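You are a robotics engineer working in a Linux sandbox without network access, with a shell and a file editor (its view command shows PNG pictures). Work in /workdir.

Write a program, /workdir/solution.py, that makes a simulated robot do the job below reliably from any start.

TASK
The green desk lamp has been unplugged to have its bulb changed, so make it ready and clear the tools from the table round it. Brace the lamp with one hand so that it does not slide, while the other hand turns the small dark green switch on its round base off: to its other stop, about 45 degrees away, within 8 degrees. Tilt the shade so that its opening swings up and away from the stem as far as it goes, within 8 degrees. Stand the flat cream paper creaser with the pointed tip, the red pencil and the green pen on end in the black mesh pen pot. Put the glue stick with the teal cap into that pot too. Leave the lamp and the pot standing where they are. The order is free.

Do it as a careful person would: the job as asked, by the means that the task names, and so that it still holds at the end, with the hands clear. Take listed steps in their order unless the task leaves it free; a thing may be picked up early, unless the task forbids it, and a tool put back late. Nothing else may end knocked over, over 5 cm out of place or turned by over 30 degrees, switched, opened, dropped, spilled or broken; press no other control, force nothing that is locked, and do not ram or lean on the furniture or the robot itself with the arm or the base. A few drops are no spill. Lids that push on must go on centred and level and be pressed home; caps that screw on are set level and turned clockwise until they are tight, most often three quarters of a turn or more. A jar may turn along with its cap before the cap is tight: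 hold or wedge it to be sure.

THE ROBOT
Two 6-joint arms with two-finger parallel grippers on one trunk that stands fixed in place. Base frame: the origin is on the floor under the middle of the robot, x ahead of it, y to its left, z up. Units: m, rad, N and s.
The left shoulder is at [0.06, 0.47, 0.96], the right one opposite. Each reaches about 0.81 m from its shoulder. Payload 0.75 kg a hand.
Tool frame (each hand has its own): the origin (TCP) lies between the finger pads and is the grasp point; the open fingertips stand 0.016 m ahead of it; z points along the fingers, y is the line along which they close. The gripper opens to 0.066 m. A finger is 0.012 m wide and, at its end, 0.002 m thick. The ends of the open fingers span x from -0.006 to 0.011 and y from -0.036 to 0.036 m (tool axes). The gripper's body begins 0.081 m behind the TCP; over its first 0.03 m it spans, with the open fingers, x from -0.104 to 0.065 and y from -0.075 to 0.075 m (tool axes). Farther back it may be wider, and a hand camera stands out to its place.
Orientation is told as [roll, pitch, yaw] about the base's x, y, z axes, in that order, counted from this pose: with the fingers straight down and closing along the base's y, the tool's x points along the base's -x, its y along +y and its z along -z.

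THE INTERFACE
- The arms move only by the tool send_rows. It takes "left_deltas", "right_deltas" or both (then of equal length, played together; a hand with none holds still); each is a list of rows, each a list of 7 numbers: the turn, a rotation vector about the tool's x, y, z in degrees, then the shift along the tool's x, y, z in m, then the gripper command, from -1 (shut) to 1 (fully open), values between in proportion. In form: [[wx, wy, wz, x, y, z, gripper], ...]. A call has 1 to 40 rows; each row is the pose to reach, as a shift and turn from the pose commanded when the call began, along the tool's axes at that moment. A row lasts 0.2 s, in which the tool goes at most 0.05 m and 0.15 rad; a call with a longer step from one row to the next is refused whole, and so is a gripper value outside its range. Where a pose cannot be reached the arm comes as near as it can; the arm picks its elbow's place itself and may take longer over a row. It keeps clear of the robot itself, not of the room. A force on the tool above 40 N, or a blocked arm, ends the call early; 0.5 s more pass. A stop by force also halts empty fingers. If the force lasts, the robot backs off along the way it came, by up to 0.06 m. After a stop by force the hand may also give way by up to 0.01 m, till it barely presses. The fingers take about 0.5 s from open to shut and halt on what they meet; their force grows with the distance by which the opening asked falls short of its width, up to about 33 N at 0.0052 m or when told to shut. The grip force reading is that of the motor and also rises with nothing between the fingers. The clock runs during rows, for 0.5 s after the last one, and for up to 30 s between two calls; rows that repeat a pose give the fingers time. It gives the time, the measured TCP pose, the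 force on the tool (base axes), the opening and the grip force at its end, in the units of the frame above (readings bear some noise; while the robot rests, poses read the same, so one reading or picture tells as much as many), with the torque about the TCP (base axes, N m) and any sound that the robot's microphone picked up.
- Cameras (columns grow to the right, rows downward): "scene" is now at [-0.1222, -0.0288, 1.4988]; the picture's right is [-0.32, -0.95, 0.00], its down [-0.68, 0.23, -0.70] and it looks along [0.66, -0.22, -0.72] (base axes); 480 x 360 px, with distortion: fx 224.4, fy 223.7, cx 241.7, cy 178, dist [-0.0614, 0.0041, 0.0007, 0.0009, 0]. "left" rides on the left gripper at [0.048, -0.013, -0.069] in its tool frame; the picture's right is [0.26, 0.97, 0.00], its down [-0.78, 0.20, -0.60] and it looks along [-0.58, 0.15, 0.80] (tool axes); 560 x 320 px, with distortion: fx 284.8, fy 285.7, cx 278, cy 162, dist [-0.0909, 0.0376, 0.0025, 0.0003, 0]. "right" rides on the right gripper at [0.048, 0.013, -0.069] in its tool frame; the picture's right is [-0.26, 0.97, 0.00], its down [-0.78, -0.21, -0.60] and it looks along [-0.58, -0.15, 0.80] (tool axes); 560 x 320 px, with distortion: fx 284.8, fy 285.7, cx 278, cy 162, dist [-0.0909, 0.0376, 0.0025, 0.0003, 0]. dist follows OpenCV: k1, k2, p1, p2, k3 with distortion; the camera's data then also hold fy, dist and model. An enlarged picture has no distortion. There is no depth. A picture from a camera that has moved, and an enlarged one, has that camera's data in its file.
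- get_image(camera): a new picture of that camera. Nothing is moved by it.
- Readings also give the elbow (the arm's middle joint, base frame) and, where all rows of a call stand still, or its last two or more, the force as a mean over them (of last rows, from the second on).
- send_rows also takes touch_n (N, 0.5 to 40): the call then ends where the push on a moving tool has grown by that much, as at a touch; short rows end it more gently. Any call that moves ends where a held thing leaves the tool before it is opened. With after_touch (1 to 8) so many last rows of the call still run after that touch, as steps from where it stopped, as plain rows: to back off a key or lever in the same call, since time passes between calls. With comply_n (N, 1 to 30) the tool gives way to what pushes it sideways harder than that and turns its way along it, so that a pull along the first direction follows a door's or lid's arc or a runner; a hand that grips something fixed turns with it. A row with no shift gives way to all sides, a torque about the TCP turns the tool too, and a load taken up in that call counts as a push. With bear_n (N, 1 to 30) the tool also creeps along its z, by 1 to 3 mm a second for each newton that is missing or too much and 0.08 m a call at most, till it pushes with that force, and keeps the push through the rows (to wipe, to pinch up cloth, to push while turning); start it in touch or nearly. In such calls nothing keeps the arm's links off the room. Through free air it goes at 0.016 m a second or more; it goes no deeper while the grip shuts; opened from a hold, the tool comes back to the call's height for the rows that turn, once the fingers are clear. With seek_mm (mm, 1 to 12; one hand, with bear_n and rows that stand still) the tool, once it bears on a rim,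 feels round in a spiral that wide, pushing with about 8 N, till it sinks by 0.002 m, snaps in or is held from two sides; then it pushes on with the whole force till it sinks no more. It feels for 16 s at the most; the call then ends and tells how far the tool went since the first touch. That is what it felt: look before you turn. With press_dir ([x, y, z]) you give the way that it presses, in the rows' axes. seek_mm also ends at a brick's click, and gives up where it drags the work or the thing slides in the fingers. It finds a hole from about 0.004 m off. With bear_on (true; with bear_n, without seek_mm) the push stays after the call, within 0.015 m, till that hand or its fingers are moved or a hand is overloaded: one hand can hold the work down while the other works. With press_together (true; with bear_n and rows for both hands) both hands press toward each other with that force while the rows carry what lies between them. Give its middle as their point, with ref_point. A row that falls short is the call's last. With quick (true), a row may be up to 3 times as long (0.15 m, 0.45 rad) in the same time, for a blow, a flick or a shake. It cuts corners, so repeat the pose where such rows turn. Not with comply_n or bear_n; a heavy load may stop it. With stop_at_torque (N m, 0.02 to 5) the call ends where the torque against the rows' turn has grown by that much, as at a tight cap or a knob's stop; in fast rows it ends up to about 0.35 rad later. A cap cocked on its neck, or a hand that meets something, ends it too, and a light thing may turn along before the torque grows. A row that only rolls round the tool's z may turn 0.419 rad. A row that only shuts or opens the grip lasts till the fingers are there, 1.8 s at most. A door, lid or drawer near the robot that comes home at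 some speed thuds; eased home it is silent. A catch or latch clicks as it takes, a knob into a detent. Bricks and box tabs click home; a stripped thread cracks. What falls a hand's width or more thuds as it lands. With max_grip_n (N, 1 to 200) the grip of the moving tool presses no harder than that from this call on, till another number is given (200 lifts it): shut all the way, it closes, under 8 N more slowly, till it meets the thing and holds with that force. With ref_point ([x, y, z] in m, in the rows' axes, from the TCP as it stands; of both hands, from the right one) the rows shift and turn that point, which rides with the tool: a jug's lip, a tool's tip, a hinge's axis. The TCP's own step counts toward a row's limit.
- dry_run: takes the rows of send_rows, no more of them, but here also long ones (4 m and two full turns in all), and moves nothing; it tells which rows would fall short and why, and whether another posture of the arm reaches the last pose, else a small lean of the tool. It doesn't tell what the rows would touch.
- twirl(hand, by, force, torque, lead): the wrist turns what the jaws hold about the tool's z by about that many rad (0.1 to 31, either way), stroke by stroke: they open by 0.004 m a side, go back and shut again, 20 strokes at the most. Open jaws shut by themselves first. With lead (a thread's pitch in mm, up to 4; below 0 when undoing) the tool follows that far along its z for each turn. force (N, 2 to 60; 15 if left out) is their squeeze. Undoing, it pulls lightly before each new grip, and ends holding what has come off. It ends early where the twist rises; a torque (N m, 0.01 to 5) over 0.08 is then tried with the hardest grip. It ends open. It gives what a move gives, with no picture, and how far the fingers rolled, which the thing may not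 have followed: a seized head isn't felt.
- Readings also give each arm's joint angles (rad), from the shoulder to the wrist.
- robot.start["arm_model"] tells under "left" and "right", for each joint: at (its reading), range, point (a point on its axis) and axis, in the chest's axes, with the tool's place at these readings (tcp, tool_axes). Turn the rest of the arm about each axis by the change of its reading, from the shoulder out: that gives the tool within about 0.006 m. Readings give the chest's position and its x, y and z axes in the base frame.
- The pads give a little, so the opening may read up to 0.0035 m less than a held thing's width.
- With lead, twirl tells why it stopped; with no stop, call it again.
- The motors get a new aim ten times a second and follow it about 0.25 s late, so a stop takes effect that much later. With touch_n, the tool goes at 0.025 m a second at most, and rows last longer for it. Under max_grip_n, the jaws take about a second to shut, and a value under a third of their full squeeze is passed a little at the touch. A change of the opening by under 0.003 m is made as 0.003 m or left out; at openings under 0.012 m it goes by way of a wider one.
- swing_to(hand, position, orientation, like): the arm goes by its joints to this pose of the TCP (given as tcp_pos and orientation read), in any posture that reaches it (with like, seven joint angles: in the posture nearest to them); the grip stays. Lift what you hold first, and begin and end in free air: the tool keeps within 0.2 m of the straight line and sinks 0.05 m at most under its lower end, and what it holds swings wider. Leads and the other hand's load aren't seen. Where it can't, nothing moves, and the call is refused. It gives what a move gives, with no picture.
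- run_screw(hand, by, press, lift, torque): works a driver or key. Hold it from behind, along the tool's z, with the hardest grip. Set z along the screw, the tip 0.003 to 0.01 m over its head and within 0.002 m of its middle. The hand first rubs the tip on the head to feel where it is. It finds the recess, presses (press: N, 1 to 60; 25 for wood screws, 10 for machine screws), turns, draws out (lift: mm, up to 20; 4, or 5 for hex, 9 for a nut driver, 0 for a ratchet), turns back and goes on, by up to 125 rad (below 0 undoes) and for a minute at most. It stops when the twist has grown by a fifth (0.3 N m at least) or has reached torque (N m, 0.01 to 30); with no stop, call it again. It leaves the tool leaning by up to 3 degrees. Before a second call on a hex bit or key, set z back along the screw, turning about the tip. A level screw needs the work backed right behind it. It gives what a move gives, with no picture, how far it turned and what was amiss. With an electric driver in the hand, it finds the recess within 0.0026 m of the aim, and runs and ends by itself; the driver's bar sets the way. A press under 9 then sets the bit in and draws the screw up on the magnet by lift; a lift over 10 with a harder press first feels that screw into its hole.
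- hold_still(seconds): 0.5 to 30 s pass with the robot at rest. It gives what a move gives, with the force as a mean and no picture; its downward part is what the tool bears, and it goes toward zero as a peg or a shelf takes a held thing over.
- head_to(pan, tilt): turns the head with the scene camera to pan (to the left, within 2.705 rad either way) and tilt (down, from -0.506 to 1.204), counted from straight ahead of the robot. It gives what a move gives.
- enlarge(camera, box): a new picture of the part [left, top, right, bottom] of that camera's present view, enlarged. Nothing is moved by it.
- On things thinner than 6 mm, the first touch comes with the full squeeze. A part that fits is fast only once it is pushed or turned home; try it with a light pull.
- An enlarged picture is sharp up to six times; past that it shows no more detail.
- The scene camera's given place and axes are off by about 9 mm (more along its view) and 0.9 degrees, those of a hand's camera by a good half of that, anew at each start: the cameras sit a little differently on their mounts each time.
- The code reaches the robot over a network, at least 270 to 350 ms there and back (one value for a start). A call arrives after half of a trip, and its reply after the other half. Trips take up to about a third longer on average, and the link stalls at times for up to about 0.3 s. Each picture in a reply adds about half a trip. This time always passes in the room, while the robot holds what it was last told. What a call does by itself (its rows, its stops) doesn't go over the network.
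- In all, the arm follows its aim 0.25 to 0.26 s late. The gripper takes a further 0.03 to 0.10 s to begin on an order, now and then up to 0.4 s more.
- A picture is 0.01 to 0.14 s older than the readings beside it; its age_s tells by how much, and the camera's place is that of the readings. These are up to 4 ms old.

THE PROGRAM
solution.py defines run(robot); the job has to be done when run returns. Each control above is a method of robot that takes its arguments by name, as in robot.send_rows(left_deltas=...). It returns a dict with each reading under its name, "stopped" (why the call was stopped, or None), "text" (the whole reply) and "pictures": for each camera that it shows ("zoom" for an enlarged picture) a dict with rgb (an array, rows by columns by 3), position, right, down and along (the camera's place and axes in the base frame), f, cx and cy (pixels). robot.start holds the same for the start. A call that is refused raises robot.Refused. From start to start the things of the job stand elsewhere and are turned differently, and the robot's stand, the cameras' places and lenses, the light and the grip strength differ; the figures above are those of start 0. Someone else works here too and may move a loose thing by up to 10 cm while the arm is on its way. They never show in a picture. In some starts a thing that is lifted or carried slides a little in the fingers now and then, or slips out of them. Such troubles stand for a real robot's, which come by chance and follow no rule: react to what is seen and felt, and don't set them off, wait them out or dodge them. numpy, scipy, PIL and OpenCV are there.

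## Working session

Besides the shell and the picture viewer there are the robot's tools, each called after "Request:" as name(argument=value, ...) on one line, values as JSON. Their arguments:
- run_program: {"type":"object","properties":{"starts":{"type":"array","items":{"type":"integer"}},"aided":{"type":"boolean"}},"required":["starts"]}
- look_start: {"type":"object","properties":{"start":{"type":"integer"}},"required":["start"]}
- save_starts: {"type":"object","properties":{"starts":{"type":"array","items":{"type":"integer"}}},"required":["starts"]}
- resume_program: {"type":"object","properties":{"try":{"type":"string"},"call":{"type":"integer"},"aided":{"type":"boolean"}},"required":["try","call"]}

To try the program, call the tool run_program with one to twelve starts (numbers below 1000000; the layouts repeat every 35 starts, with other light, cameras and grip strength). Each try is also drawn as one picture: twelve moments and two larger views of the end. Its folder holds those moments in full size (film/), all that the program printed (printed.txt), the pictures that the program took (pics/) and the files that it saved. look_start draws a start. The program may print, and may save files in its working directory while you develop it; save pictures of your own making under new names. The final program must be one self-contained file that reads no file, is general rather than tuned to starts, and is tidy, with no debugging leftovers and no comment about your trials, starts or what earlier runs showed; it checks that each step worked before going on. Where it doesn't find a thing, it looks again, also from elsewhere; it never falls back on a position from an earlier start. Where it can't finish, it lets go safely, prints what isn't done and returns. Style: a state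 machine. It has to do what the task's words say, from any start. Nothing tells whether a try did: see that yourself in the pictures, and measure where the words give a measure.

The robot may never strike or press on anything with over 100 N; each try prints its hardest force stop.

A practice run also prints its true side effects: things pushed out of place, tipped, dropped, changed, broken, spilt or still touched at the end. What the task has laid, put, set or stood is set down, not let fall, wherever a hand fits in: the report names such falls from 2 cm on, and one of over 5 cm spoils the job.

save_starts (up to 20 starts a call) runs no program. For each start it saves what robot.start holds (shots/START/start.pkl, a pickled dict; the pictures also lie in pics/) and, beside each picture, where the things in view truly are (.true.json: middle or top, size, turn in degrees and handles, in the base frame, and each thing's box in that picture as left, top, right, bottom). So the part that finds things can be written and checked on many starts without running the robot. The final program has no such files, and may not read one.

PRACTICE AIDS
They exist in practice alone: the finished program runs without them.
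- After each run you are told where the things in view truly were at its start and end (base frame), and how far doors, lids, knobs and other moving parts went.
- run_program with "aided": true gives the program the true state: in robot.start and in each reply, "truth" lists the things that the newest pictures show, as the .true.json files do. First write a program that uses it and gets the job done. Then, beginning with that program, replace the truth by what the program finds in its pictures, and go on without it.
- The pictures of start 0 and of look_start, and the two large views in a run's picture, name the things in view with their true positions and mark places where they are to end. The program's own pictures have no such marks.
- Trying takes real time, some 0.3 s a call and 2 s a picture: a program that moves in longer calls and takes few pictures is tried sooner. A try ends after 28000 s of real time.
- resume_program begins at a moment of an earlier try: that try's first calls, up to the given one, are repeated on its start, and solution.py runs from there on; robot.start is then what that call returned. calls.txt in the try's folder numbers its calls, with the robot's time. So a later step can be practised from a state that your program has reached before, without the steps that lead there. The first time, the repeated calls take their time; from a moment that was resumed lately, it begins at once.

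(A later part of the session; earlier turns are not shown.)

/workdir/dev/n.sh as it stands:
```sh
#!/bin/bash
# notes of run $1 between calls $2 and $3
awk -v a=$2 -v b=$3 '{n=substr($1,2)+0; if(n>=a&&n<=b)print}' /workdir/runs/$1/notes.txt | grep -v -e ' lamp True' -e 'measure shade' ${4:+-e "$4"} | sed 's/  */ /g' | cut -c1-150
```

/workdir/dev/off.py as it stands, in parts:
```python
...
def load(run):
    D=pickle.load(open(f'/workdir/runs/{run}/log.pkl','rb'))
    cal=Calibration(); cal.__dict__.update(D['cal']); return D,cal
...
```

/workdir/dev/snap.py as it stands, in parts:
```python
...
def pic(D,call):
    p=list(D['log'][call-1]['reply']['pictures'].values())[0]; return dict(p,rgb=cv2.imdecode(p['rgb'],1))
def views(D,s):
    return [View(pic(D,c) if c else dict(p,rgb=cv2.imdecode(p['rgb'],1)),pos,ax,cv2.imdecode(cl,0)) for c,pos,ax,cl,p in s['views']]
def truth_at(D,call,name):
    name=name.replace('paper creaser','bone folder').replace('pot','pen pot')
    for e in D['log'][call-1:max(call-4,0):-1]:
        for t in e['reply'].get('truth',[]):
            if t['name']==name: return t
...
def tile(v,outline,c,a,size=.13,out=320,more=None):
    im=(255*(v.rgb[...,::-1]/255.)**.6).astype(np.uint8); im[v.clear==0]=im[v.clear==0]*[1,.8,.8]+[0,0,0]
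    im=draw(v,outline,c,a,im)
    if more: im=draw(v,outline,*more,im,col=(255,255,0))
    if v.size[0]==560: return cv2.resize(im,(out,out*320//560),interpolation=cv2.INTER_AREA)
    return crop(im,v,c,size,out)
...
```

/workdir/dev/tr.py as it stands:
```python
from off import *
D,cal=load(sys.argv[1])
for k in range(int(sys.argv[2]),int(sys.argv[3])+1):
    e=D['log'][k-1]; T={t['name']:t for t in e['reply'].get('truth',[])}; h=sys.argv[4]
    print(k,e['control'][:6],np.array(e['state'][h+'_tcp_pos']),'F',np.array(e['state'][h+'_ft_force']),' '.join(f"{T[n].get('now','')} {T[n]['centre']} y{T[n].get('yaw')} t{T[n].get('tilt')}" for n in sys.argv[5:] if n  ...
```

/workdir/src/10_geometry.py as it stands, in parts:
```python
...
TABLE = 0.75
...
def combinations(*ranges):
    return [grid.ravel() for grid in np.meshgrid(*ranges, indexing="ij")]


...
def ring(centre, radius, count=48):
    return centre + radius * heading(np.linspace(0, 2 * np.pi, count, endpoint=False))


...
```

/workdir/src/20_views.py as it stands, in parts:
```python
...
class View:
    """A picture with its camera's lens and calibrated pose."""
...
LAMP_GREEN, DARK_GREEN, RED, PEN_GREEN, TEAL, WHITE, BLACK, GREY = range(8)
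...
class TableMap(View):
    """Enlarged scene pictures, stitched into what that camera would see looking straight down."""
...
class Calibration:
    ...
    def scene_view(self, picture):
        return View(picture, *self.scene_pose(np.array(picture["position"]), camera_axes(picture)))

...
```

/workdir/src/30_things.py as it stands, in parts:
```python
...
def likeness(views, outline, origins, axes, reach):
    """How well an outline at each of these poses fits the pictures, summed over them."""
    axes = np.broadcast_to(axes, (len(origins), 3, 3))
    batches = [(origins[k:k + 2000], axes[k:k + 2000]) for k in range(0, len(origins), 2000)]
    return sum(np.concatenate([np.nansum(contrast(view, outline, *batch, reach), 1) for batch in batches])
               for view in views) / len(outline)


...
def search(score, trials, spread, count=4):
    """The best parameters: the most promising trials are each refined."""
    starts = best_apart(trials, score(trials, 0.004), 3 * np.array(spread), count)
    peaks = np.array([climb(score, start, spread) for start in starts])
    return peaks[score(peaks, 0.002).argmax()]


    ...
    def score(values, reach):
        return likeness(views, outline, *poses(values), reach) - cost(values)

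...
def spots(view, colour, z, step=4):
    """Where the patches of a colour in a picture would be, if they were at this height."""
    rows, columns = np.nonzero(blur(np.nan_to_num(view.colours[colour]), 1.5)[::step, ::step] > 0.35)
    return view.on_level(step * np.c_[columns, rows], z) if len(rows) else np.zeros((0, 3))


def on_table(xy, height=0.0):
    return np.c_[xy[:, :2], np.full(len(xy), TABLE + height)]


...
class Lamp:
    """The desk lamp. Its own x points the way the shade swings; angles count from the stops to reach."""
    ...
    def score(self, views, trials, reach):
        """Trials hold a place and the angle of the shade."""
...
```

Request:
run_program(starts=[156,122,123,124,125,126,127,128,129], aided=true)

```text
start 156: the program ran to its end; ended at 830 s after 280 calls; force stops 0; side effects: none; picture: runs/021_start156/film.png
truly, at the start (base frame, m): green desk lamp middle [0.455, 0.092, 0.939], turned -171.0 degrees; lamp shade middle [0.429, 0.126, 1.063], turned to 0.1 degrees (shut -35.0, open 20.0); bone folder middle [0.509, -0.215, 0.752], turned 170.0 degrees; pen pot middle [0.501, 0.351, 0.799], turned 5.0 degrees; pencil middle [0.314, 0.272, 0.754], turned 87.0 degrees; pen middle [0.312, 0.068, 0.755], turned -68.0 degrees; glue stick middle [0.389, -0.114, 0.798], turned 57.0 degrees
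truly, at the end (base frame, m): green desk lamp middle [0.455, 0.092, 0.939], turned -172.0 degrees; lamp switch middle [0.526, 0.127, 0.782], turned to -0.0 degrees (shut 0.0, open 45.0); lamp shade middle [0.428, 0.155, 1.094], turned to -33.8 degrees (shut -35.0, open 20.0); bone folder middle [0.495, 0.363, 0.828], turned -107.0 degrees; pen pot middle [0.501, 0.351, 0.799], turned 5.0 degrees; pencil middle [0.522, 0.328, 0.839], turned 100.0 degrees; pen middle [0.502, 0.345, 0.812], turned 117.0 degrees; glue stick middle [0.519, 0.36, 0.802], turned 175.0 degrees
truly, parts that move: lamp shade turns from -35 (shut) to 20 (open) degrees: 0.1 at the start, -35 to 0.7 on the way, -33.8 at the end; lamp switch turns from 0 (shut) to 45 (open) degrees: 45 at the start, 0 to 45 on the way, -0 at the end
The job is done.

start 122: the program ran to its end; ended at 728 s after 244 calls; force stops 0; side effects: none; picture: runs/021_start122/film.png
truly, at the start (base frame, m): green desk lamp middle [0.474, -0.016, 0.939], turned 156.0 degrees; lamp shade middle [0.471, 0.027, 1.063], turned to 0.1 degrees (shut -35.0, open 20.0); bone folder middle [0.375, -0.22, 0.752], turned -57.0 degrees; pen pot middle [0.371, 0.207, 0.799], turned -74.0 degrees; pencil middle [0.311, 0.36, 0.754], turned 169.0 degrees; pen middle [0.277, 0.024, 0.755], turned 138.0 degrees; glue stick middle [0.311, -0.105, 0.798], turned 137.0 degrees
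truly, at the end (base frame, m): green desk lamp middle [0.473, -0.013, 0.939], turned 156.0 degrees; lamp switch middle [0.551, -0.02, 0.782], turned to -0.0 degrees (shut 0.0, open 45.0); lamp shade middle [0.482, 0.056, 1.095], turned to -34.7 degrees (shut -35.0, open 20.0); bone folder middle [0.373, 0.178, 0.836], turned -118.0 degrees; pen pot middle [0.371, 0.207, 0.799], turned -74.0 degrees; pencil middle [0.387, 0.211, 0.826], turned 35.0 degrees; pen middle [0.367, 0.21, 0.813], turned 11.0 degrees; glue stick middle [0.363, 0.227, 0.802], turned -112.0 degrees
truly, parts that move: lamp shade turns from -35 (shut) to 20 (open) degrees: 0.1 at the start, -35 to 0.7 on the way, -34.7 at the end; lamp switch turns from 0 (shut) to 45 (open) degrees: 45 at the start, 0 to 45 on the way, -0 at the end; glue gun switch slides from 0 (shut) to 7 (open) mm: 0 at the start, 0 to 0 on the way, 0 at the end
Setback in reach: the pencil is not where it was.
The job is done.

start 123: the program ran to its end; ended at 788 s after 275 calls; force stops 0; side effects: none; picture: runs/021_start123/film.png
truly, at the start (base frame, m): green desk lamp middle [0.48, 0.02, 0.939], turned -90.0 degrees; lamp shade middle [0.442, 0.0, 1.063], turned to 0.1 degrees (shut -35.0, open 20.0); bone folder middle [0.398, -0.254, 0.752], turned -174.0 degrees; pen pot middle [0.414, 0.328, 0.799], turned -102.0 degrees; pencil middle [0.292, 0.265, 0.754], turned 49.0 degrees; pen middle [0.246, -0.015, 0.755], turned 93.0 degrees; glue stick middle [0.361, -0.074, 0.798], turned 87.0 degrees
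truly, at the end (base frame, m): green desk lamp middle [0.48, 0.018, 0.939], turned -91.0 degrees; lamp switch middle [0.455, 0.094, 0.782], turned to -0.0 degrees (shut 0.0, open 45.0); lamp shade middle [0.412, 0.0, 1.095], turned to -34.6 degrees (shut -35.0, open 20.0); bone folder middle [0.414, 0.316, 0.828], turned -112.0 degrees; pen pot middle [0.414, 0.328, 0.799], turned -102.0 degrees; pencil middle [0.427, 0.307, 0.829], turned 68.0 degrees; pen middle [0.407, 0.318, 0.815], turned -130.0 degrees; glue stick middle [0.394, 0.33, 0.802], turned -116.0 degrees
truly, parts that move: lamp shade turns from -35 (shut) to 20 (open) degrees: 0.1 at the start, -35 to 0.6 on the way, -34.6 at the end; lamp switch turns from 0 (shut) to 45 (open) degrees: 45 at the start, 0 to 45 on the way, -0 at the end
Setback in reach: the pen is not where it was.
The job is done.

start 124: the program ran to its end; ended at 796 s after 276 calls; force stops 0; side effects: none; picture: runs/021_start124/film.png
truly, at the start (base frame, m): green desk lamp middle [0.503, -0.061, 0.939], turned -81.0 degrees; lamp shade middle [0.469, -0.086, 1.063], turned to 0.1 degrees (shut -35.0, open 20.0); bone folder middle [0.518, -0.28, 0.752], turned 77.0 degrees; pen pot middle [0.495, 0.339, 0.799], turned -167.0 degrees; pencil middle [0.456, 0.129, 0.754], turned 41.0 degrees; pen middle [0.313, 0.018, 0.755], turned 64.0 degrees; glue stick middle [0.302, -0.158, 0.798], turned -131.0 degrees
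truly, at the end (base frame, m): green desk lamp middle [0.5, -0.062, 0.939], turned -82.0 degrees; lamp switch middle [0.465, 0.008, 0.782], turned to -0.0 degrees (shut 0.0, open 45.0); lamp shade middle [0.437, -0.09, 1.095], turned to -34.8 degrees (shut -35.0, open 20.0); bone folder middle [0.503, 0.312, 0.837], turned -84.0 degrees; pen pot middle [0.495, 0.339, 0.799], turned -167.0 degrees; pencil middle [0.478, 0.349, 0.826], turned -69.0 degrees; pen middle [0.5, 0.342, 0.814], turned -10.0 degrees; glue stick middle [0.507, 0.359, 0.802], turned -85.0 degrees
truly, parts that move: lamp shade turns from -35 (shut) to 20 (open) degrees: 0.1 at the start, -35 to 0.7 on the way, -34.8 at the end; lamp switch turns from 0 (shut) to 45 (open) degrees: 45 at the start, 0 to 45 on the way, -0 at the end; glue gun trigger slides from 0 (shut) to 12 (open) mm: -0 at the start, -0 to -0 on the way, -0 at the end
The job is done.

start 125: the program ran to its end; ended at 696 s after 231 calls; force stops 0; side effects: none; picture: runs/021_start125/film.png
truly, at the start (base frame, m): green desk lamp middle [0.48, -0.03, 0.939], turned -90.0 degrees; lamp switch middle [0.462, 0.039, 0.79], turned to 45.0 degrees (shut 0.0, open 45.0); lamp shade middle [0.442, -0.05, 1.063], turned to 0.1 degrees (shut -35.0, open 20.0); bone folder middle [0.426, -0.189, 0.752], turned -30.0 degrees; pen pot middle [0.456, 0.145, 0.799], turned 48.0 degrees; pencil middle [0.344, 0.2, 0.754], turned 76.0 degrees; pen middle [0.258, -0.037, 0.755], turned -109.0 degrees; glue stick middle [0.334, -0.005, 0.798], turned 73.0 degrees
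truly, at the end (base frame, m): green desk lamp middle [0.48, -0.031, 0.939], turned -91.0 degrees; lamp switch middle [0.456, 0.044, 0.782], turned to -0.0 degrees (shut 0.0, open 45.0); lamp shade middle [0.414, -0.049, 1.095], turned to -34.3 degrees (shut -35.0, open 20.0); bone folder middle [0.456, 0.12, 0.837], turned 160.0 degrees; pen pot middle [0.456, 0.145, 0.799], turned 48.0 degrees; pencil middle [0.434, 0.145, 0.828], turned -138.0 degrees; pen middle [0.455, 0.139, 0.813], turned 129.0 degrees; glue stick middle [0.474, 0.144, 0.802], turned 158.0 degrees
truly, parts that move: lamp switch turns from 0 (shut) to 45 (open) degrees: 45 at the start, 0 to 45 on the way, -0 at the end; lamp shade turns from -35 (shut) to 20 (open) degrees: 0.1 at the start, -35 to 0.6 on the way, -34.3 at the end
The job is done.

start 126: the program ran to its end; ended at 815 s after 282 calls; force stops 0; side effects: none; picture: runs/021_start126/film.png
truly, at the start (base frame, m): green desk lamp middle [0.532, -0.057, 0.941], turned 102.0 degrees; lamp shade middle [0.566, -0.029, 1.062], turned to 2.0 degrees (shut -35.0, open 20.0); bone folder middle [0.487, -0.226, 0.752], turned -31.0 degrees; pen pot middle [0.54, 0.243, 0.799], turned 160.0 degrees; pencil middle [0.407, 0.245, 0.754], turned 62.0 degrees; pen middle [0.344, 0.009, 0.755], turned -93.0 degrees; glue stick middle [0.356, -0.233, 0.798], turned -33.0 degrees
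truly, at the end (base frame, m): green desk lamp middle [0.537, -0.05, 0.941], turned 93.0 degrees; lamp switch middle [0.563, -0.123, 0.783], turned to -0.0 degrees (shut 0.0, open 45.0); lamp shade middle [0.606, -0.027, 1.096], turned to -34.7 degrees (shut -35.0, open 20.0); bone folder middle [0.529, 0.228, 0.828], turned 99.0 degrees; pen pot middle [0.54, 0.243, 0.799], turned 160.0 degrees; pencil middle [0.554, 0.22, 0.834], turned 77.0 degrees; pen middle [0.548, 0.236, 0.813], turned -167.0 degrees; glue stick middle [0.548, 0.257, 0.802], turned 164.0 degrees
truly, parts that move: lamp shade turns from -35 (shut) to 20 (open) degrees: 2 at the start, -35 to 2.5 on the way, -34.7 at the end; lamp switch turns from 0 (shut) to 45 (open) degrees: 45 at the start, 0 to 45 on the way, -0 at the end; glue gun trigger slides from 0 (shut) to 12 (open) mm: -0 at the start, -0 to -0 on the way, -0 at the end
The job is done.

start 127: the program ran to its end; ended at 743 s after 273 calls; force stops 0; side effects: none; picture: runs/021_start127/film.png
truly, at the start (base frame, m): green desk lamp middle [0.489, -0.015, 0.941], turned 106.0 degrees; lamp switch middle [0.522, -0.077, 0.791], turned to 45.0 degrees (shut 0.0, open 45.0); lamp shade middle [0.521, 0.015, 1.063], turned to 1.4 degrees (shut -35.0, open 20.0); bone folder middle [0.325, -0.214, 0.752], turned 84.0 degrees; pen pot middle [0.448, 0.251, 0.799], turned 46.0 degrees; pencil middle [0.354, 0.358, 0.754], turned 93.0 degrees; pen middle [0.271, 0.171, 0.755], turned -89.0 degrees; glue stick middle [0.287, -0.074, 0.798], turned 110.0 degrees
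truly, at the end (base frame, m): green desk lamp middle [0.491, -0.01, 0.941], turned 103.0 degrees; lamp switch middle [0.529, -0.079, 0.783], turned to -0.0 degrees (shut 0.0, open 45.0); lamp shade middle [0.556, 0.024, 1.096], turned to -34.7 degrees (shut -35.0, open 20.0); bone folder middle [0.458, 0.246, 0.827], turned 177.0 degrees; pen pot middle [0.448, 0.251, 0.799], turned 46.0 degrees; pencil middle [0.426, 0.248, 0.829], turned 145.0 degrees; pen middle [0.443, 0.255, 0.813], turned 161.0 degrees; glue stick middle [0.448, 0.272, 0.802], turned -104.0 degrees
truly, parts that move: lamp switch turns from 0 (shut) to 45 (open) degrees: 45 at the start, 0 to 45 on the way, -0 at the end; lamp shade turns from -35 (shut) to 20 (open) degrees: 1.4 at the start, -35 to 1.9 on the way, -34.7 at the end; glue gun switch slides from 0 (shut) to 7 (open) mm: 0 at the start, 0 to 0 on the way, 0 at the end
Setback in reach: the pen is not where it was.
The job is done.

start 128: the program ran to its end; ended at 784 s after 270 calls; force stops 0; side effects: none; picture: runs/021_start128/film.png
truly, at the start (base frame, m): green desk lamp middle [0.491, -0.1, 0.939], turned -176.0 degrees; lamp switch middle [0.559, -0.078, 0.79], turned to 45.0 degrees (shut 0.0, open 45.0); lamp shade middle [0.469, -0.064, 1.063], turned to 0.1 degrees (shut -35.0, open 20.0); bone folder middle [0.462, -0.268, 0.752], turned -33.0 degrees; pen pot middle [0.447, 0.174, 0.799], turned 137.0 degrees; pencil middle [0.32, 0.236, 0.754], turned 103.0 degrees; pen middle [0.345, 0.015, 0.755], turned -78.0 degrees; glue stick middle [0.271, -0.187, 0.798], turned 131.0 degrees
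truly, at the end (base frame, m): green desk lamp middle [0.488, -0.099, 0.939], turned -177.0 degrees; lamp switch middle [0.562, -0.069, 0.782], turned to -0.0 degrees (shut 0.0, open 45.0); lamp shade middle [0.466, -0.033, 1.095], turned to -34.7 degrees (shut -35.0, open 20.0); bone folder middle [0.433, 0.166, 0.825], turned 51.0 degrees; pen pot middle [0.447, 0.174, 0.799], turned 137.0 degrees; pencil middle [0.421, 0.173, 0.83], turned -127.0 degrees; pen middle [0.451, 0.153, 0.819], turned -46.0 degrees; glue stick middle [0.466, 0.163, 0.802], turned 80.0 degrees
truly, parts that move: lamp switch turns from 0 (shut) to 45 (open) degrees: 45 at the start, 0 to 45 on the way, -0 at the end; lamp shade turns from -35 (shut) to 20 (open) degrees: 0.1 at the start, -35 to 0.7 on the way, -34.7 at the end; glue gun switch slides from 0 (shut) to 7 (open) mm: 0 at the start, 0 to 0 on the way, 0 at the end
The job is done.

start 129: the program ran to its end; ended at 857 s after 278 calls; force stops 0; side effects: none; picture: runs/021_start129/film.png
truly, at the start (base frame, m): green desk lamp middle [0.573, -0.056, 0.943], turned 162.0 degrees; lamp switch middle [0.642, -0.066, 0.793], turned to 45.0 degrees (shut 0.0, open 45.0); lamp shade middle [0.566, -0.01, 1.063], turned to 1.7 degrees (shut -35.0, open 20.0); bone folder middle [0.447, -0.293, 0.752], turned -140.0 degrees; pen pot middle [0.366, 0.233, 0.799], turned 170.0 degrees; pencil middle [0.354, 0.133, 0.754], turned -173.0 degrees; pen middle [0.36, 0.029, 0.755], turned -82.0 degrees; glue stick middle [0.384, -0.107, 0.798], turned -16.0 degrees
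truly, at the end (base frame, m): green desk lamp middle [0.57, -0.048, 0.943], turned 157.0 degrees; lamp switch middle [0.646, -0.06, 0.784], turned to -0.0 degrees (shut 0.0, open 45.0); lamp shade middle [0.577, 0.02, 1.084], turned to -23.8 degrees (shut -35.0, open 20.0); bone folder middle [0.381, 0.246, 0.828], turned 69.0 degrees; pen pot middle [0.366, 0.233, 0.799], turned 170.0 degrees; pencil middle [0.384, 0.233, 0.827], turned 29.0 degrees; pen middle [0.35, 0.229, 0.818], turned 28.0 degrees; glue stick middle [0.359, 0.253, 0.803], turned -114.0 degrees
truly, parts that move: lamp switch turns from 0 (shut) to 45 (open) degrees: 45 at the start, 0 to 45 on the way, -0 at the end; lamp shade turns from -35 (shut) to 20 (open) degrees: 1.7 at the start, -24.8 to 2.8 on the way, -23.8 at the end; glue gun switch slides from 0 (shut) to 7 (open) mm: 0 at the start, 0 to 0 on the way, 0 at the end; glue gun trigger slides from 0 (shut) to 12 (open) mm: -0 at the start, -0 to -0 on the way, -0 at the end
The job is done.
```

```bash
cd /workdir/dev; grep -E 'measure|lamp |== (brace|push|check_part)|push |offset' ../runs/021_start129/notes.txt | sed 's/  */ /g' | cut -c1-170
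```

```text
#42 measure shade True 36.71 1.70
#73 lamp True [571,-72] 163.59 [-2.5 0.3] T[573,-56,943] y162 t3
#74 measure shade True 36.47 1.70
#75 == brace switch t245 cpu76 mb361
#75 push r az60 t60 -0.03 [0. 0.] brace l az-24 t90 1.13 [565,-75,963]
#80 lamp True [571,-72] 164.53 [-2.6 0.3] T[573,-56,943] y162 t3
#80 lamp True [570,-72] 165.26 [-2.5 0.2] T[573,-56,943] y162 t3
#80 offset [2,-1,0]
#83 == push switch t278 cpu78 mb361
#87 lamp True [574,-72] 165.61 [-2.4 0.2] T[574,-55,944] y162 t3
#87 lamp True [574,-72] 165.11 [-2.2 0.3] T[574,-55,944] y162 t3
#87 offset [0,0,0]
#98 == check_part switch t324 cpu80 mb361
#101 measure switch False 45.00 -0.00
#110 measure switch True 5.48 -0.00
#113 lamp True [573,-70] 164.74 [-2.9 0.3] T[573,-56,944] y162 t3
#114 measure shade True 37.26 2.70
#114 == brace shade t371 cpu85 mb361
#114 push r az15 t90 1.41 [0.015 0. ] brace l az-72 t90 3.75 [570,-69,931]
#118 lamp True [571,-69] 163.69 [-2.9 0.4] T[573,-56,944] y162 t3
#118 lamp True [571,-69] 163.63 [-3.1 0.5] T[573,-56,944] y162 t3
#118 offset [-1,2,3]
#122 == push shade t404 cpu91 mb361
#126 lamp True [571,-69] 163.73 [-2.9 0.5] T[572,-55,944] y162 t3
#126 offset [0,-1,-2]
#134 == check_part shade t448 cpu92 mb361
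#137 measure shade True 7.38 -24.60
#143 lamp False [571,-67] 165.03 [-1.9 0.3] T[567,-54,939] y157 t0
#144 measure shade False 7.38 -24.50
#144 == brace shade t474 cpu101 mb361
#144 push r az75 t105 1.86 [0. 0.] brace l az-60 t90 4.01 [571,-65,927]
#148 lamp True [569,-59] 204.21 [-0.1 -0.1] T[567,-54,939] y157 t0
#148 lamp True [568,-59] 204.00 [-0.1 -0.6] T[567,-54,939] y157 t0
#148 offset [0,0,0]
#150 == push shade t508 cpu107 mb361
#154 lamp True [573,-61] 204.23 [-0.2 -0.3] T[573,-50,943] y158 t3
#154 offset [-3,1,3]
#163 == check_part shade t543 cpu108 mb361
#166 measure shade False 7.38 -23.90
#174 measure shade True -8.00 -23.80
#177 lamp True [570,-59] 202.92 [-2. -0.1] T[570,-48,943] y157 t3
#178 measure shade False -8.00 -23.80
#209 lamp True [569,-60] 203.11 [-2.5 0.3] T[570,-48,943] y157 t3
#210 measure shade False -8.00 -23.80
#244 lamp True [568,-60] 203.03 [-2.5 0.5] T[570,-48,943] y157 t3
#245 measure shade False -8.00 -23.80
#276 lamp True [568,-60] 203.29 [-2.5 0.5] T[570,-48,943] y157 t3
#277 measure shade False -8.00 -23.80
```

```bash
cd /workdir/dev && python3 tr.py 021_start129 119 143 right 'lamp shade' 'green desk lamp' | grep -v -e enlarg -e get_im | cut -c1-160; ./n.sh 021_start129 119 136; cat > m1.py <<'E'
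import glob,re,numpy as np
for part,stop in (('shade',-35),('switch',0)):
    rows=[]
    for f in sorted(glob.glob('/workdir/runs/0[12]*/notes.txt')):
        r=f.split('/')[-2]
        if int(r[:3])<14: continue
        ms=[(int(a),ok=='True',float(m),float(t)-stop) for a,ok,m,t in re.findall(r'#(\d+) +measure %s (\w+) ([-\d.]+) ([-\d.]+)'%part,open(f).read())]
        late=[m for m in ms if m[3]<25]
        if late: rows.append((r,late))
    print(part)
    print(' '.join(f"{r[9:]}:{l[0][3]:.1f}/"+','.join((f'{m[2]-m[3]:.0f}' if m[1] else 'x') for m in l[:3]) for r,l in rows))
E
python3 m1.py
```

```text
119 send_r [ 0.303 -0.47   1.157] F [-2.1  0.2 -5.4] 2.7 [0.567, -0.01, 1.063] yNone tNone  [0.573, -0.056, 0.944] y162.0 t3
120 send_r [ 0.303 -0.47   1.158] F [-2.5  0.1 -4. ] 2.7 [0.567, -0.01, 1.063] yNone tNone  [0.573, -0.056, 0.944] y162.0 t3
121 send_r [ 0.303 -0.47   1.158] F [-2.2  0.  -3. ] 2.7 [0.567, -0.01, 1.063] yNone tNone  [0.573, -0.056, 0.944] y162.0 t3
122 send_r [ 0.303 -0.47   1.158] F [-1.7 -0.3 -2.9] 2.7 [0.566, -0.01, 1.063] yNone tNone  [0.572, -0.055, 0.944] y162.0 t3
123 send_r [ 0.303 -0.47   1.158] F [ 1.4 -0.1  1. ] 2.7 [0.566, -0.01, 1.063] yNone tNone  [0.572, -0.055, 0.944] y162.0 t3
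124 send_r [ 0.456 -0.066  1.021] F [-0.9 -1.2  0.8] 2.8 [0.566, -0.01, 1.063] yNone tNone  [0.572, -0.055, 0.944] y162.0 t3
127 send_r [ 0.511 -0.051  1.022] F [-4.7 -6.5 -0.7] 2.8 [0.566, -0.01, 1.063] yNone tNone  [0.572, -0.055, 0.944] y162.0 t3
128 send_r [ 0.523 -0.026  1.028] F [ -6.3 -10.6  -0.6] -1.0 [0.572, -0.002, 1.066] yNone tNone  [0.575, -0.053, 0.945] y162.0 t4
129 send_r [ 0.523 -0.005  1.033] F [-4.4 -7.8 -0.4] -12.9 [0.576, 0.01, 1.074] yNone tNone  [0.575, -0.053, 0.945] y162.0 t4
130 send_r [0.523 0.014 1.041] F [-5.5 -9.4 -0.2] -20.2 [0.582, 0.017, 1.081] yNone tNone  [0.576, -0.052, 0.945] y161.0 t4
131 send_r [0.531 0.026 1.047] F [-5.  -8.2 -0.4] -24.8 [0.593, 0.021, 1.087] yNone tNone  [0.577, -0.05, 0.946] y157.0 t5
132 send_r [0.529 0.028 1.047] F [-5.7 -9.9 -4.1] -24.8 [0.592, 0.02, 1.087] yNone tNone  [0.576, -0.05, 0.946] y157.0 t5
133 send_r [0.527 0.013 1.038] F [ 6.3 12.1 -3.2] -24.8 [0.591, 0.019, 1.087] yNone tNone  [0.576, -0.051, 0.945] y156.0 t4
134 send_r [ 0.475 -0.002  1.034] F [ 5.7  9.2 -1.6] -24.8 [0.591, 0.019, 1.087] yNone tNone  [0.576, -0.051, 0.945] y156.0 t4
136 send_r [ 0.304 -0.471  1.157] F [ 2.1 -0.2 -2.9] -24.6 [0.591, 0.019, 1.086] yNone tNone  [0.576, -0.051, 0.945] y156.0 t4
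138 send_r [ 0.303 -0.471  1.157] F [ 3.2 -0.2  0.8] -24.6 [0.582, 0.022, 1.085] yNone tNone  [0.571, -0.048, 0.944] y156.0 t3
139 send_r [ 0.303 -0.471  1.157] F [3.1 0.9 0.5] -24.5 [0.573, 0.009, 1.084] yNone tNone  [0.567, -0.054, 0.939] y157.0 t0
140 send_r [ 0.303 -0.471  1.158] F [ 2.4 -0.4  0.9] -24.5 [0.573, 0.009, 1.084] yNone tNone  [0.567, -0.054, 0.939] y157.0 t0
#119 l [566,-65,933] miss [-1,1,-1] F14 n9
#120 l [568,-66,937] miss [1,0,3] F16 n2
#121 l [566,-66,934] miss [-1,0,-1] F2 n2
#122 l open 0.00 0.01
#122 == push shade t404 cpu91 mb361
#123 r open 0.00 0.00
#124 r [465,-78,1022] miss [-2,0,-3] F2 n2
#125 look -1 True [0,0,-1]
#126 offset [0,-1,-2]
#127 r [519,-63,1022] miss [0,-1,-1] F8 n9
#128 r [532,-39,1027] miss [5,-6,-2] F12 n2
#129 r [533,-18,1032] miss [6,-7,-3] F9 n2
#130 r [533,1,1042] miss [3,-5,0] F11 n2
#131 r [542,13,1046] miss [4,-5,-2] F10 n2
#132 r [539,15,1047] miss [3,-2,-3] F12 n2
#133 r [537,1,1038] miss [2,1,-4] F14 n9
#134 r [486,-14,1034] miss [2,0,-4] F11 n9
#134 == check_part shade t448 cpu92 mb361
#135 look -1 False [0,0,0]
#136 r [301,-470,1156] miss [1,0,-1] F4 n2
shade
10:0.3/-3,-4,-4 12:0.3/-0,-0,-1 14:0.3/-1,0,0 16:0.4/-1,-1,-1 17:0.3/-1,-2,-2 18:0.2/4,2,2 20:0.2/5,-2,-2 13:0.2/-2,2,-2 19:0.2/2,2,1 21:0.3/2,1,1 24:0.2/x,7,6 34:2.3/2,2,1 8:0.3/-2,-2,-2 9:0.3/6,-2,-2 22:0.3/-1,0,0 23:0.3/-2,-2,-2 24:0.2/0,-1,-1 25:0.2/2,-2,-2 28:0.4/3,-3,-2 29:0.2/3,-2,-3 31:0.3/-0,-1,-1 32:1.4/5,-2,-2 33:0.3/1,0,0 11:0.3/-1,-2,-2 15:0.3/2,2,2 26:0.3/-2,-0,0 27:0.2/3,-3,-3 31:0.3/-1,-1,-1 32:0.2/5,-3,-3 105:0.2/3,-3,-2 106:0.3/-2,-2,-2 111:0.3/-1,-1,-1 112:0.2/-4,-2,-2 114:0.5/2,-2,-2 115:0.2/-3,-4,-4 116:0.3/-1,-1,-1 117:0.3/-1,0,0 118:0.2/3,-2,-3 119:0.2/0,0,1 120:0.3/2,1,1 140:0.2/6,-2,-2 122:0.3/-2,-2,-2 123:0.2/2,-2,-2 124:0.2/2,1,1 125:0.2/4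,-2,-2 126:0.3/-0,1,1 127:0.3/0,1,1 128:0.3/-2,-2,-2 129:10.4/-3,x,x 156:0.3/-0,-0,-1
switch
10:-0.0/2 12:-0.0/1 14:-0.0/0 16:-0.0/0 17:0.2/-3 18:-0.0/0 20:-0.0/1 13:-0.0/0 19:-0.0/2 21:-0.0/3 34:-0.0/3 8:-0.0/-1 9:-0.0/2 22:-0.0/2 23:-0.0/1 24:-0.0/-3 25:-0.0/0 28:-0.0/0 29:-0.0/-1 31:-0.0/-3 32:-0.0/0 33:-0.0/2 11:-0.0/0 15:-0.0/-2 26:-0.0/-0 27:-0.0/0 31:-0.0/1 32:-0.0/1 105:-0.0/1 106:-0.0/1 111:-0.0/-5 112:-0.0/1 114:-0.0/2 115:-0.0/1 116:-0.0/-3 117:-0.0/2 118:-0.0/1 119:-0.0/1 120:-0.0/1 140:-0.0/1 122:0.2/1 123:-0.0/4 124:-0.0/-4 125:-0.0/1 126:-0.0/1 127:-0.0/-6 128:-0.0/4 129:-0.0/x,5 156:-0.0/1
```

```bash
cd /workdir/dev && grep -c 'measure shade False' ../runs/0{14,15,16,17,19,20,21}*/notes.txt | grep -v ':0' ; grep -c 'lamp False' ../runs/0{14,15,16,17,19,20,21}*/notes.txt | grep -v ':0'; cat > c6.py <<'E'
from snap import *
import os,re
cases=[]
for r in sorted(os.listdir('/workdir/runs')):
    if not os.path.exists(f'/workdir/runs/{r}/log.pkl') or int(r[:3])<16: continue
    D,cal=load(r); notes=open(f'/workdir/runs/{r}/notes.txt').read()
    ctl=[e['control'] for e in D['log']]; got={}
    for c,ok,ang,tr in re.findall(r'#(\d+) +measure shade (\w+) ([-\d.]+) ([-\d.]+)',notes):
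        c=int(c)
        if ctl[c-4:c]!=['enlarge']*4 or c<45: continue
        T=truth_at(D,c,'green desk lamp'); key=float(tr)<-15
        if T is None or (key in got and r!='021_start129'): continue
        got[key]=1; cal.state=D['log'][c-1]['cal'][0]
        V=[cal.scene_view(pic(D,k)) for k in (c-3,c-2,c-1)]
        cases.append((r,c,[(v.picture,v.position,v.axes) for v in V],T['yaw'],float(tr)+35,float(ang)))
pickle.dump(cases,open('c6.pkl','wb')); print(len(cases))
E
python3 c6.py; cat > c7.py <<'E'
from snap import *
cases=pickle.load(open('c6.pkl','rb'))
def find(self,views,angles):
    centres = spots(views[0], LAMP_GREEN, TABLE + 0.02, 6)
    centre = search(lambda xy, reach: likeness(views[:1], self.BASE, on_table(xy), np.eye(3), 2 * reach), centres[:, :2], [0.004] * 2, 1)
    tilts = np.r_[np.zeros((1, 2)), ring(0, 0.022, 6)[:, :2], ring(0, 0.05, 12)[:, :2]]
    yaw, tilt, angle = combinations(np.arange(-np.pi, np.pi, 0.05), np.arange(len(tilts)), np.radians(angles))
    trials = np.c_[np.tile(centre, (len(yaw), 1)), yaw, tilts[tilt], angle]
    return search(partial(self.score, views), trials, [0.003, 0.003, 0.07, 0.015, 0.015, 0.04], 6)
for r,c,V,yaw,true,believed in cases[int(sys.argv[1])::2]:
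    V=[View(*v) for v in V]; views=[TableMap(V[:2]),V[2]]; L=Lamp(); L.angles['switch']=0 if true<20 else L.angles['switch']; out=[]
    for angles in ([true],[36-true],[0,12,24,36]):
        b=find(L,views,angles); out.append((round((np.degrees(b[2])+90-yaw+180)%360-180),round(np.degrees(b[5])-true),round(L.score(views,b[None],.002)[0],2)))
    print(r,c,round(true),' '.join(f'{a}/{b}/{s}' for a,b,s in out),'BAD' if abs(out[0][0])>8 or abs(out[2][0])>8 else '',flush=True)
E
(python3 c7.py 0 > /tmp/o0 & python3 c7.py 1 > /tmp/o1; wait); cat /tmp/o0 /tmp/o1 | sort | sed 's/_start/_/' | paste - - | cut -c1-200
```

```text
../runs/015_start24/notes.txt:2
../runs/019_start105/notes.txt:1
../runs/021_start129/notes.txt:6
../runs/015_start24/notes.txt:5
../runs/016_start23/notes.txt:1
../runs/017_start15/notes.txt:1
../runs/021_start129/notes.txt:1
78
016_22 131 0 -1/0/2.2 1/40/1.9 -1/0/2.21 	016_22 68 36 1/-1/2.18 1/-33/1.81 1/-1/2.18 
016_23 176 0 3/-2/2.27 -36/20/1.97 3/-1/2.27 	016_23 65 35 1/0/2.66 1/-31/2.07 1/-1/2.66 
016_24 137 0 0/-1/1.82 0/24/1.33 0/-1/1.82 	016_24 69 37 4/-1/1.86 49/-30/1.62 4/-1/1.86 
016_25 132 0 0/-3/2.05 2/43/1.86 0/-3/2.05 	016_25 71 35 1/1/2.0 -1/-21/1.92 1/1/2.0 
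016_28 150 1 0/-2/2.05 1/43/1.84 0/-2/2.05 	016_28 61 35 0/1/1.98 -1/-21/1.9 0/0/1.98 
016_29 155 0 1/-2/2.06 2/45/1.85 1/-3/2.05 	016_29 67 35 0/0/1.99 -1/-20/1.89 1/0/2.0 
016_31 161 0 1/-1/2.61 3/30/2.07 1/-1/2.61 	016_31 62 35 1/0/3.14 1/-25/2.48 1/0/3.18 
016_32 136 3 0/-3/2.3 1/38/2.02 0/-3/2.3 	016_32 74 35 -1/1/2.25 -1/-24/2.17 -1/1/2.25 
016_33 137 0 0/0/2.31 1/46/1.8 0/-1/2.29 	016_33 71 36 -1/-1/2.22 -1/-27/1.87 0/-1/2.21 
017_11 134 0 2/-2/2.32 2/27/1.9 2/-2/2.31 	017_11 63 35 -1/0/2.87 0/-23/2.24 0/-1/2.89 
017_15 173 0 0/-1/2.71 0/48/2.54 0/-2/2.69 	017_15 57 37 0/-2/2.75 0/-28/2.31 0/-2/2.74 
017_26 164 0 -2/1/2.41 -2/43/1.98 -2/1/2.41 	017_26 66 35 -1/1/2.4 0/-27/1.91 -1/1/2.4 
017_27 155 0 -1/-2/2.09 1/46/1.86 -1/-3/2.09 	017_27 61 35 0/2/2.05 0/-18/1.99 0/2/2.05 
017_31 147 0 2/-1/2.63 2/30/2.1 2/-1/2.63 	017_31 57 35 1/0/3.13 2/-26/2.43 1/0/3.12 
017_32 154 1 0/-3/2.27 1/42/2.04 0/-3/2.27 	017_32 66 35 0/1/2.2 -1/-25/2.11 -1/1/2.2 
019_105 143 0 1/-3/2.12 1/49/1.82 1/-3/2.12 	019_105 81 40 1/1/2.04 2/-32/1.88 1/0/2.04 
019_106 140 0 2/-2/2.27 -12/29/1.79 2/-2/2.27 	019_106 74 35 1/0/2.61 1/-30/1.96 2/-1/2.56 
019_111 157 0 2/-2/2.09 2/26/1.65 1/-1/2.1 	019_111 63 35 0/0/2.17 49/-38/1.69 1/0/2.17 
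019_112 157 0 0/-3/1.91 2/46/1.78 0/-3/1.92 	019_112 66 35 0/1/1.97 1/-17/1.85 0/-13/1.97 
020_114 156 1 0/-3/2.04 1/43/1.83 0/-3/2.04 	020_114 67 35 0/1/1.92 -1/-21/1.81 0/1/1.92 
020_115 159 0 2/-4/2.47 3/36/1.94 2/-4/2.46 	020_115 68 35 0/0/1.93 2/-35/1.53 1/0/1.95 
020_116 138 0 1/-2/2.43 1/30/2.03 1/-2/2.43 	020_116 77 35 -1/0/3.09 -1/-25/2.5 -1/0/3.08 
020_117 133 0 -1/1/2.6 -1/27/2.04 -1/1/2.6 	020_117 70 35 0/0/2.5 0/-29/2.02 0/0/2.5 
020_118 137 0 0/-4/2.23 1/42/1.9 0/-4/2.23 	020_118 76 35 0/1/2.16 1/-23/2.12 1/-1/2.17 
020_119 160 0 -1/0/2.82 -1/13/2.3 -1/0/2.82 	020_119 66 35 -1/0/2.87 0/-33/2.36 0/0/2.88 
020_120 142 0 1/0/2.49 1/43/2.26 1/0/2.49 	020_120 75 37 1/-2/2.55 1/-26/2.09 1/-1/2.55 
020_121 72 35 -1/0/2.88 0/-17/2.36 0/-1/2.88 	020_140 138 1 0/-2/2.06 1/44/1.89 0/-2/2.06 
020_140 75 35 0/1/1.93 -1/-21/1.8 1/1/1.93 	021_122 137 0 3/-1/2.3 4/19/1.82 3/-1/2.3 
021_122 75 35 2/-1/2.43 56/-35/1.83 2/-1/2.42 	021_123 138 0 0/-4/2.26 1/43/1.94 0/-4/2.26 
021_123 76 35 1/1/2.16 1/-23/2.08 1/1/2.16 	021_124 157 0 1/1/2.27 1/38/2.05 1/1/2.27 
021_124 66 35 0/1/2.07 2/-24/1.74 0/1/2.06 	021_125 132 1 1/-4/2.23 1/41/1.97 1/-4/2.23 
021_125 73 35 0/1/2.22 0/-26/2.1 0/1/2.21 	021_126 162 0 0/-1/2.1 0/29/1.83 -1/0/2.1 
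021_126 67 37 1/-2/1.96 0/-27/1.67 0/-2/1.99 	021_127 138 0 0/1/2.23 -1/38/1.95 0/1/2.24 
021_127 74 36 1/-1/2.26 1/-23/1.95 1/-1/2.27 	021_128 168 0 2/-2/2.22 2/31/1.72 2/-2/2.22 
021_128 70 35 0/0/2.68 0/-27/2.07 0/0/2.68 	021_129 114 38 8/-2/1.91 54/-38/1.61 8/-2/1.91 
021_129 144 10 2/-1/1.91 2/-1/1.91 0/-1/1.92 	021_129 178 11 1/-1/1.89 0/-1/1.89 1/-1/1.89 
021_129 210 11 1/-1/1.89 2/0/1.89 2/-1/1.88 	021_129 245 11 1/-1/1.92 -9/3/1.63 1/-1/1.91 
021_129 277 11 2/-1/1.89 -1/-1/1.9 1/-1/1.9 	021_129 74 37 3/-1/1.91 48/-31/1.65 3/-1/1.91 
021_156 159 1 -2/-1/2.27 -2/32/1.78 -2/-1/2.27 	021_156 66 35 -1/0/2.79 -1/-19/2.23 0/0/2.79 
```

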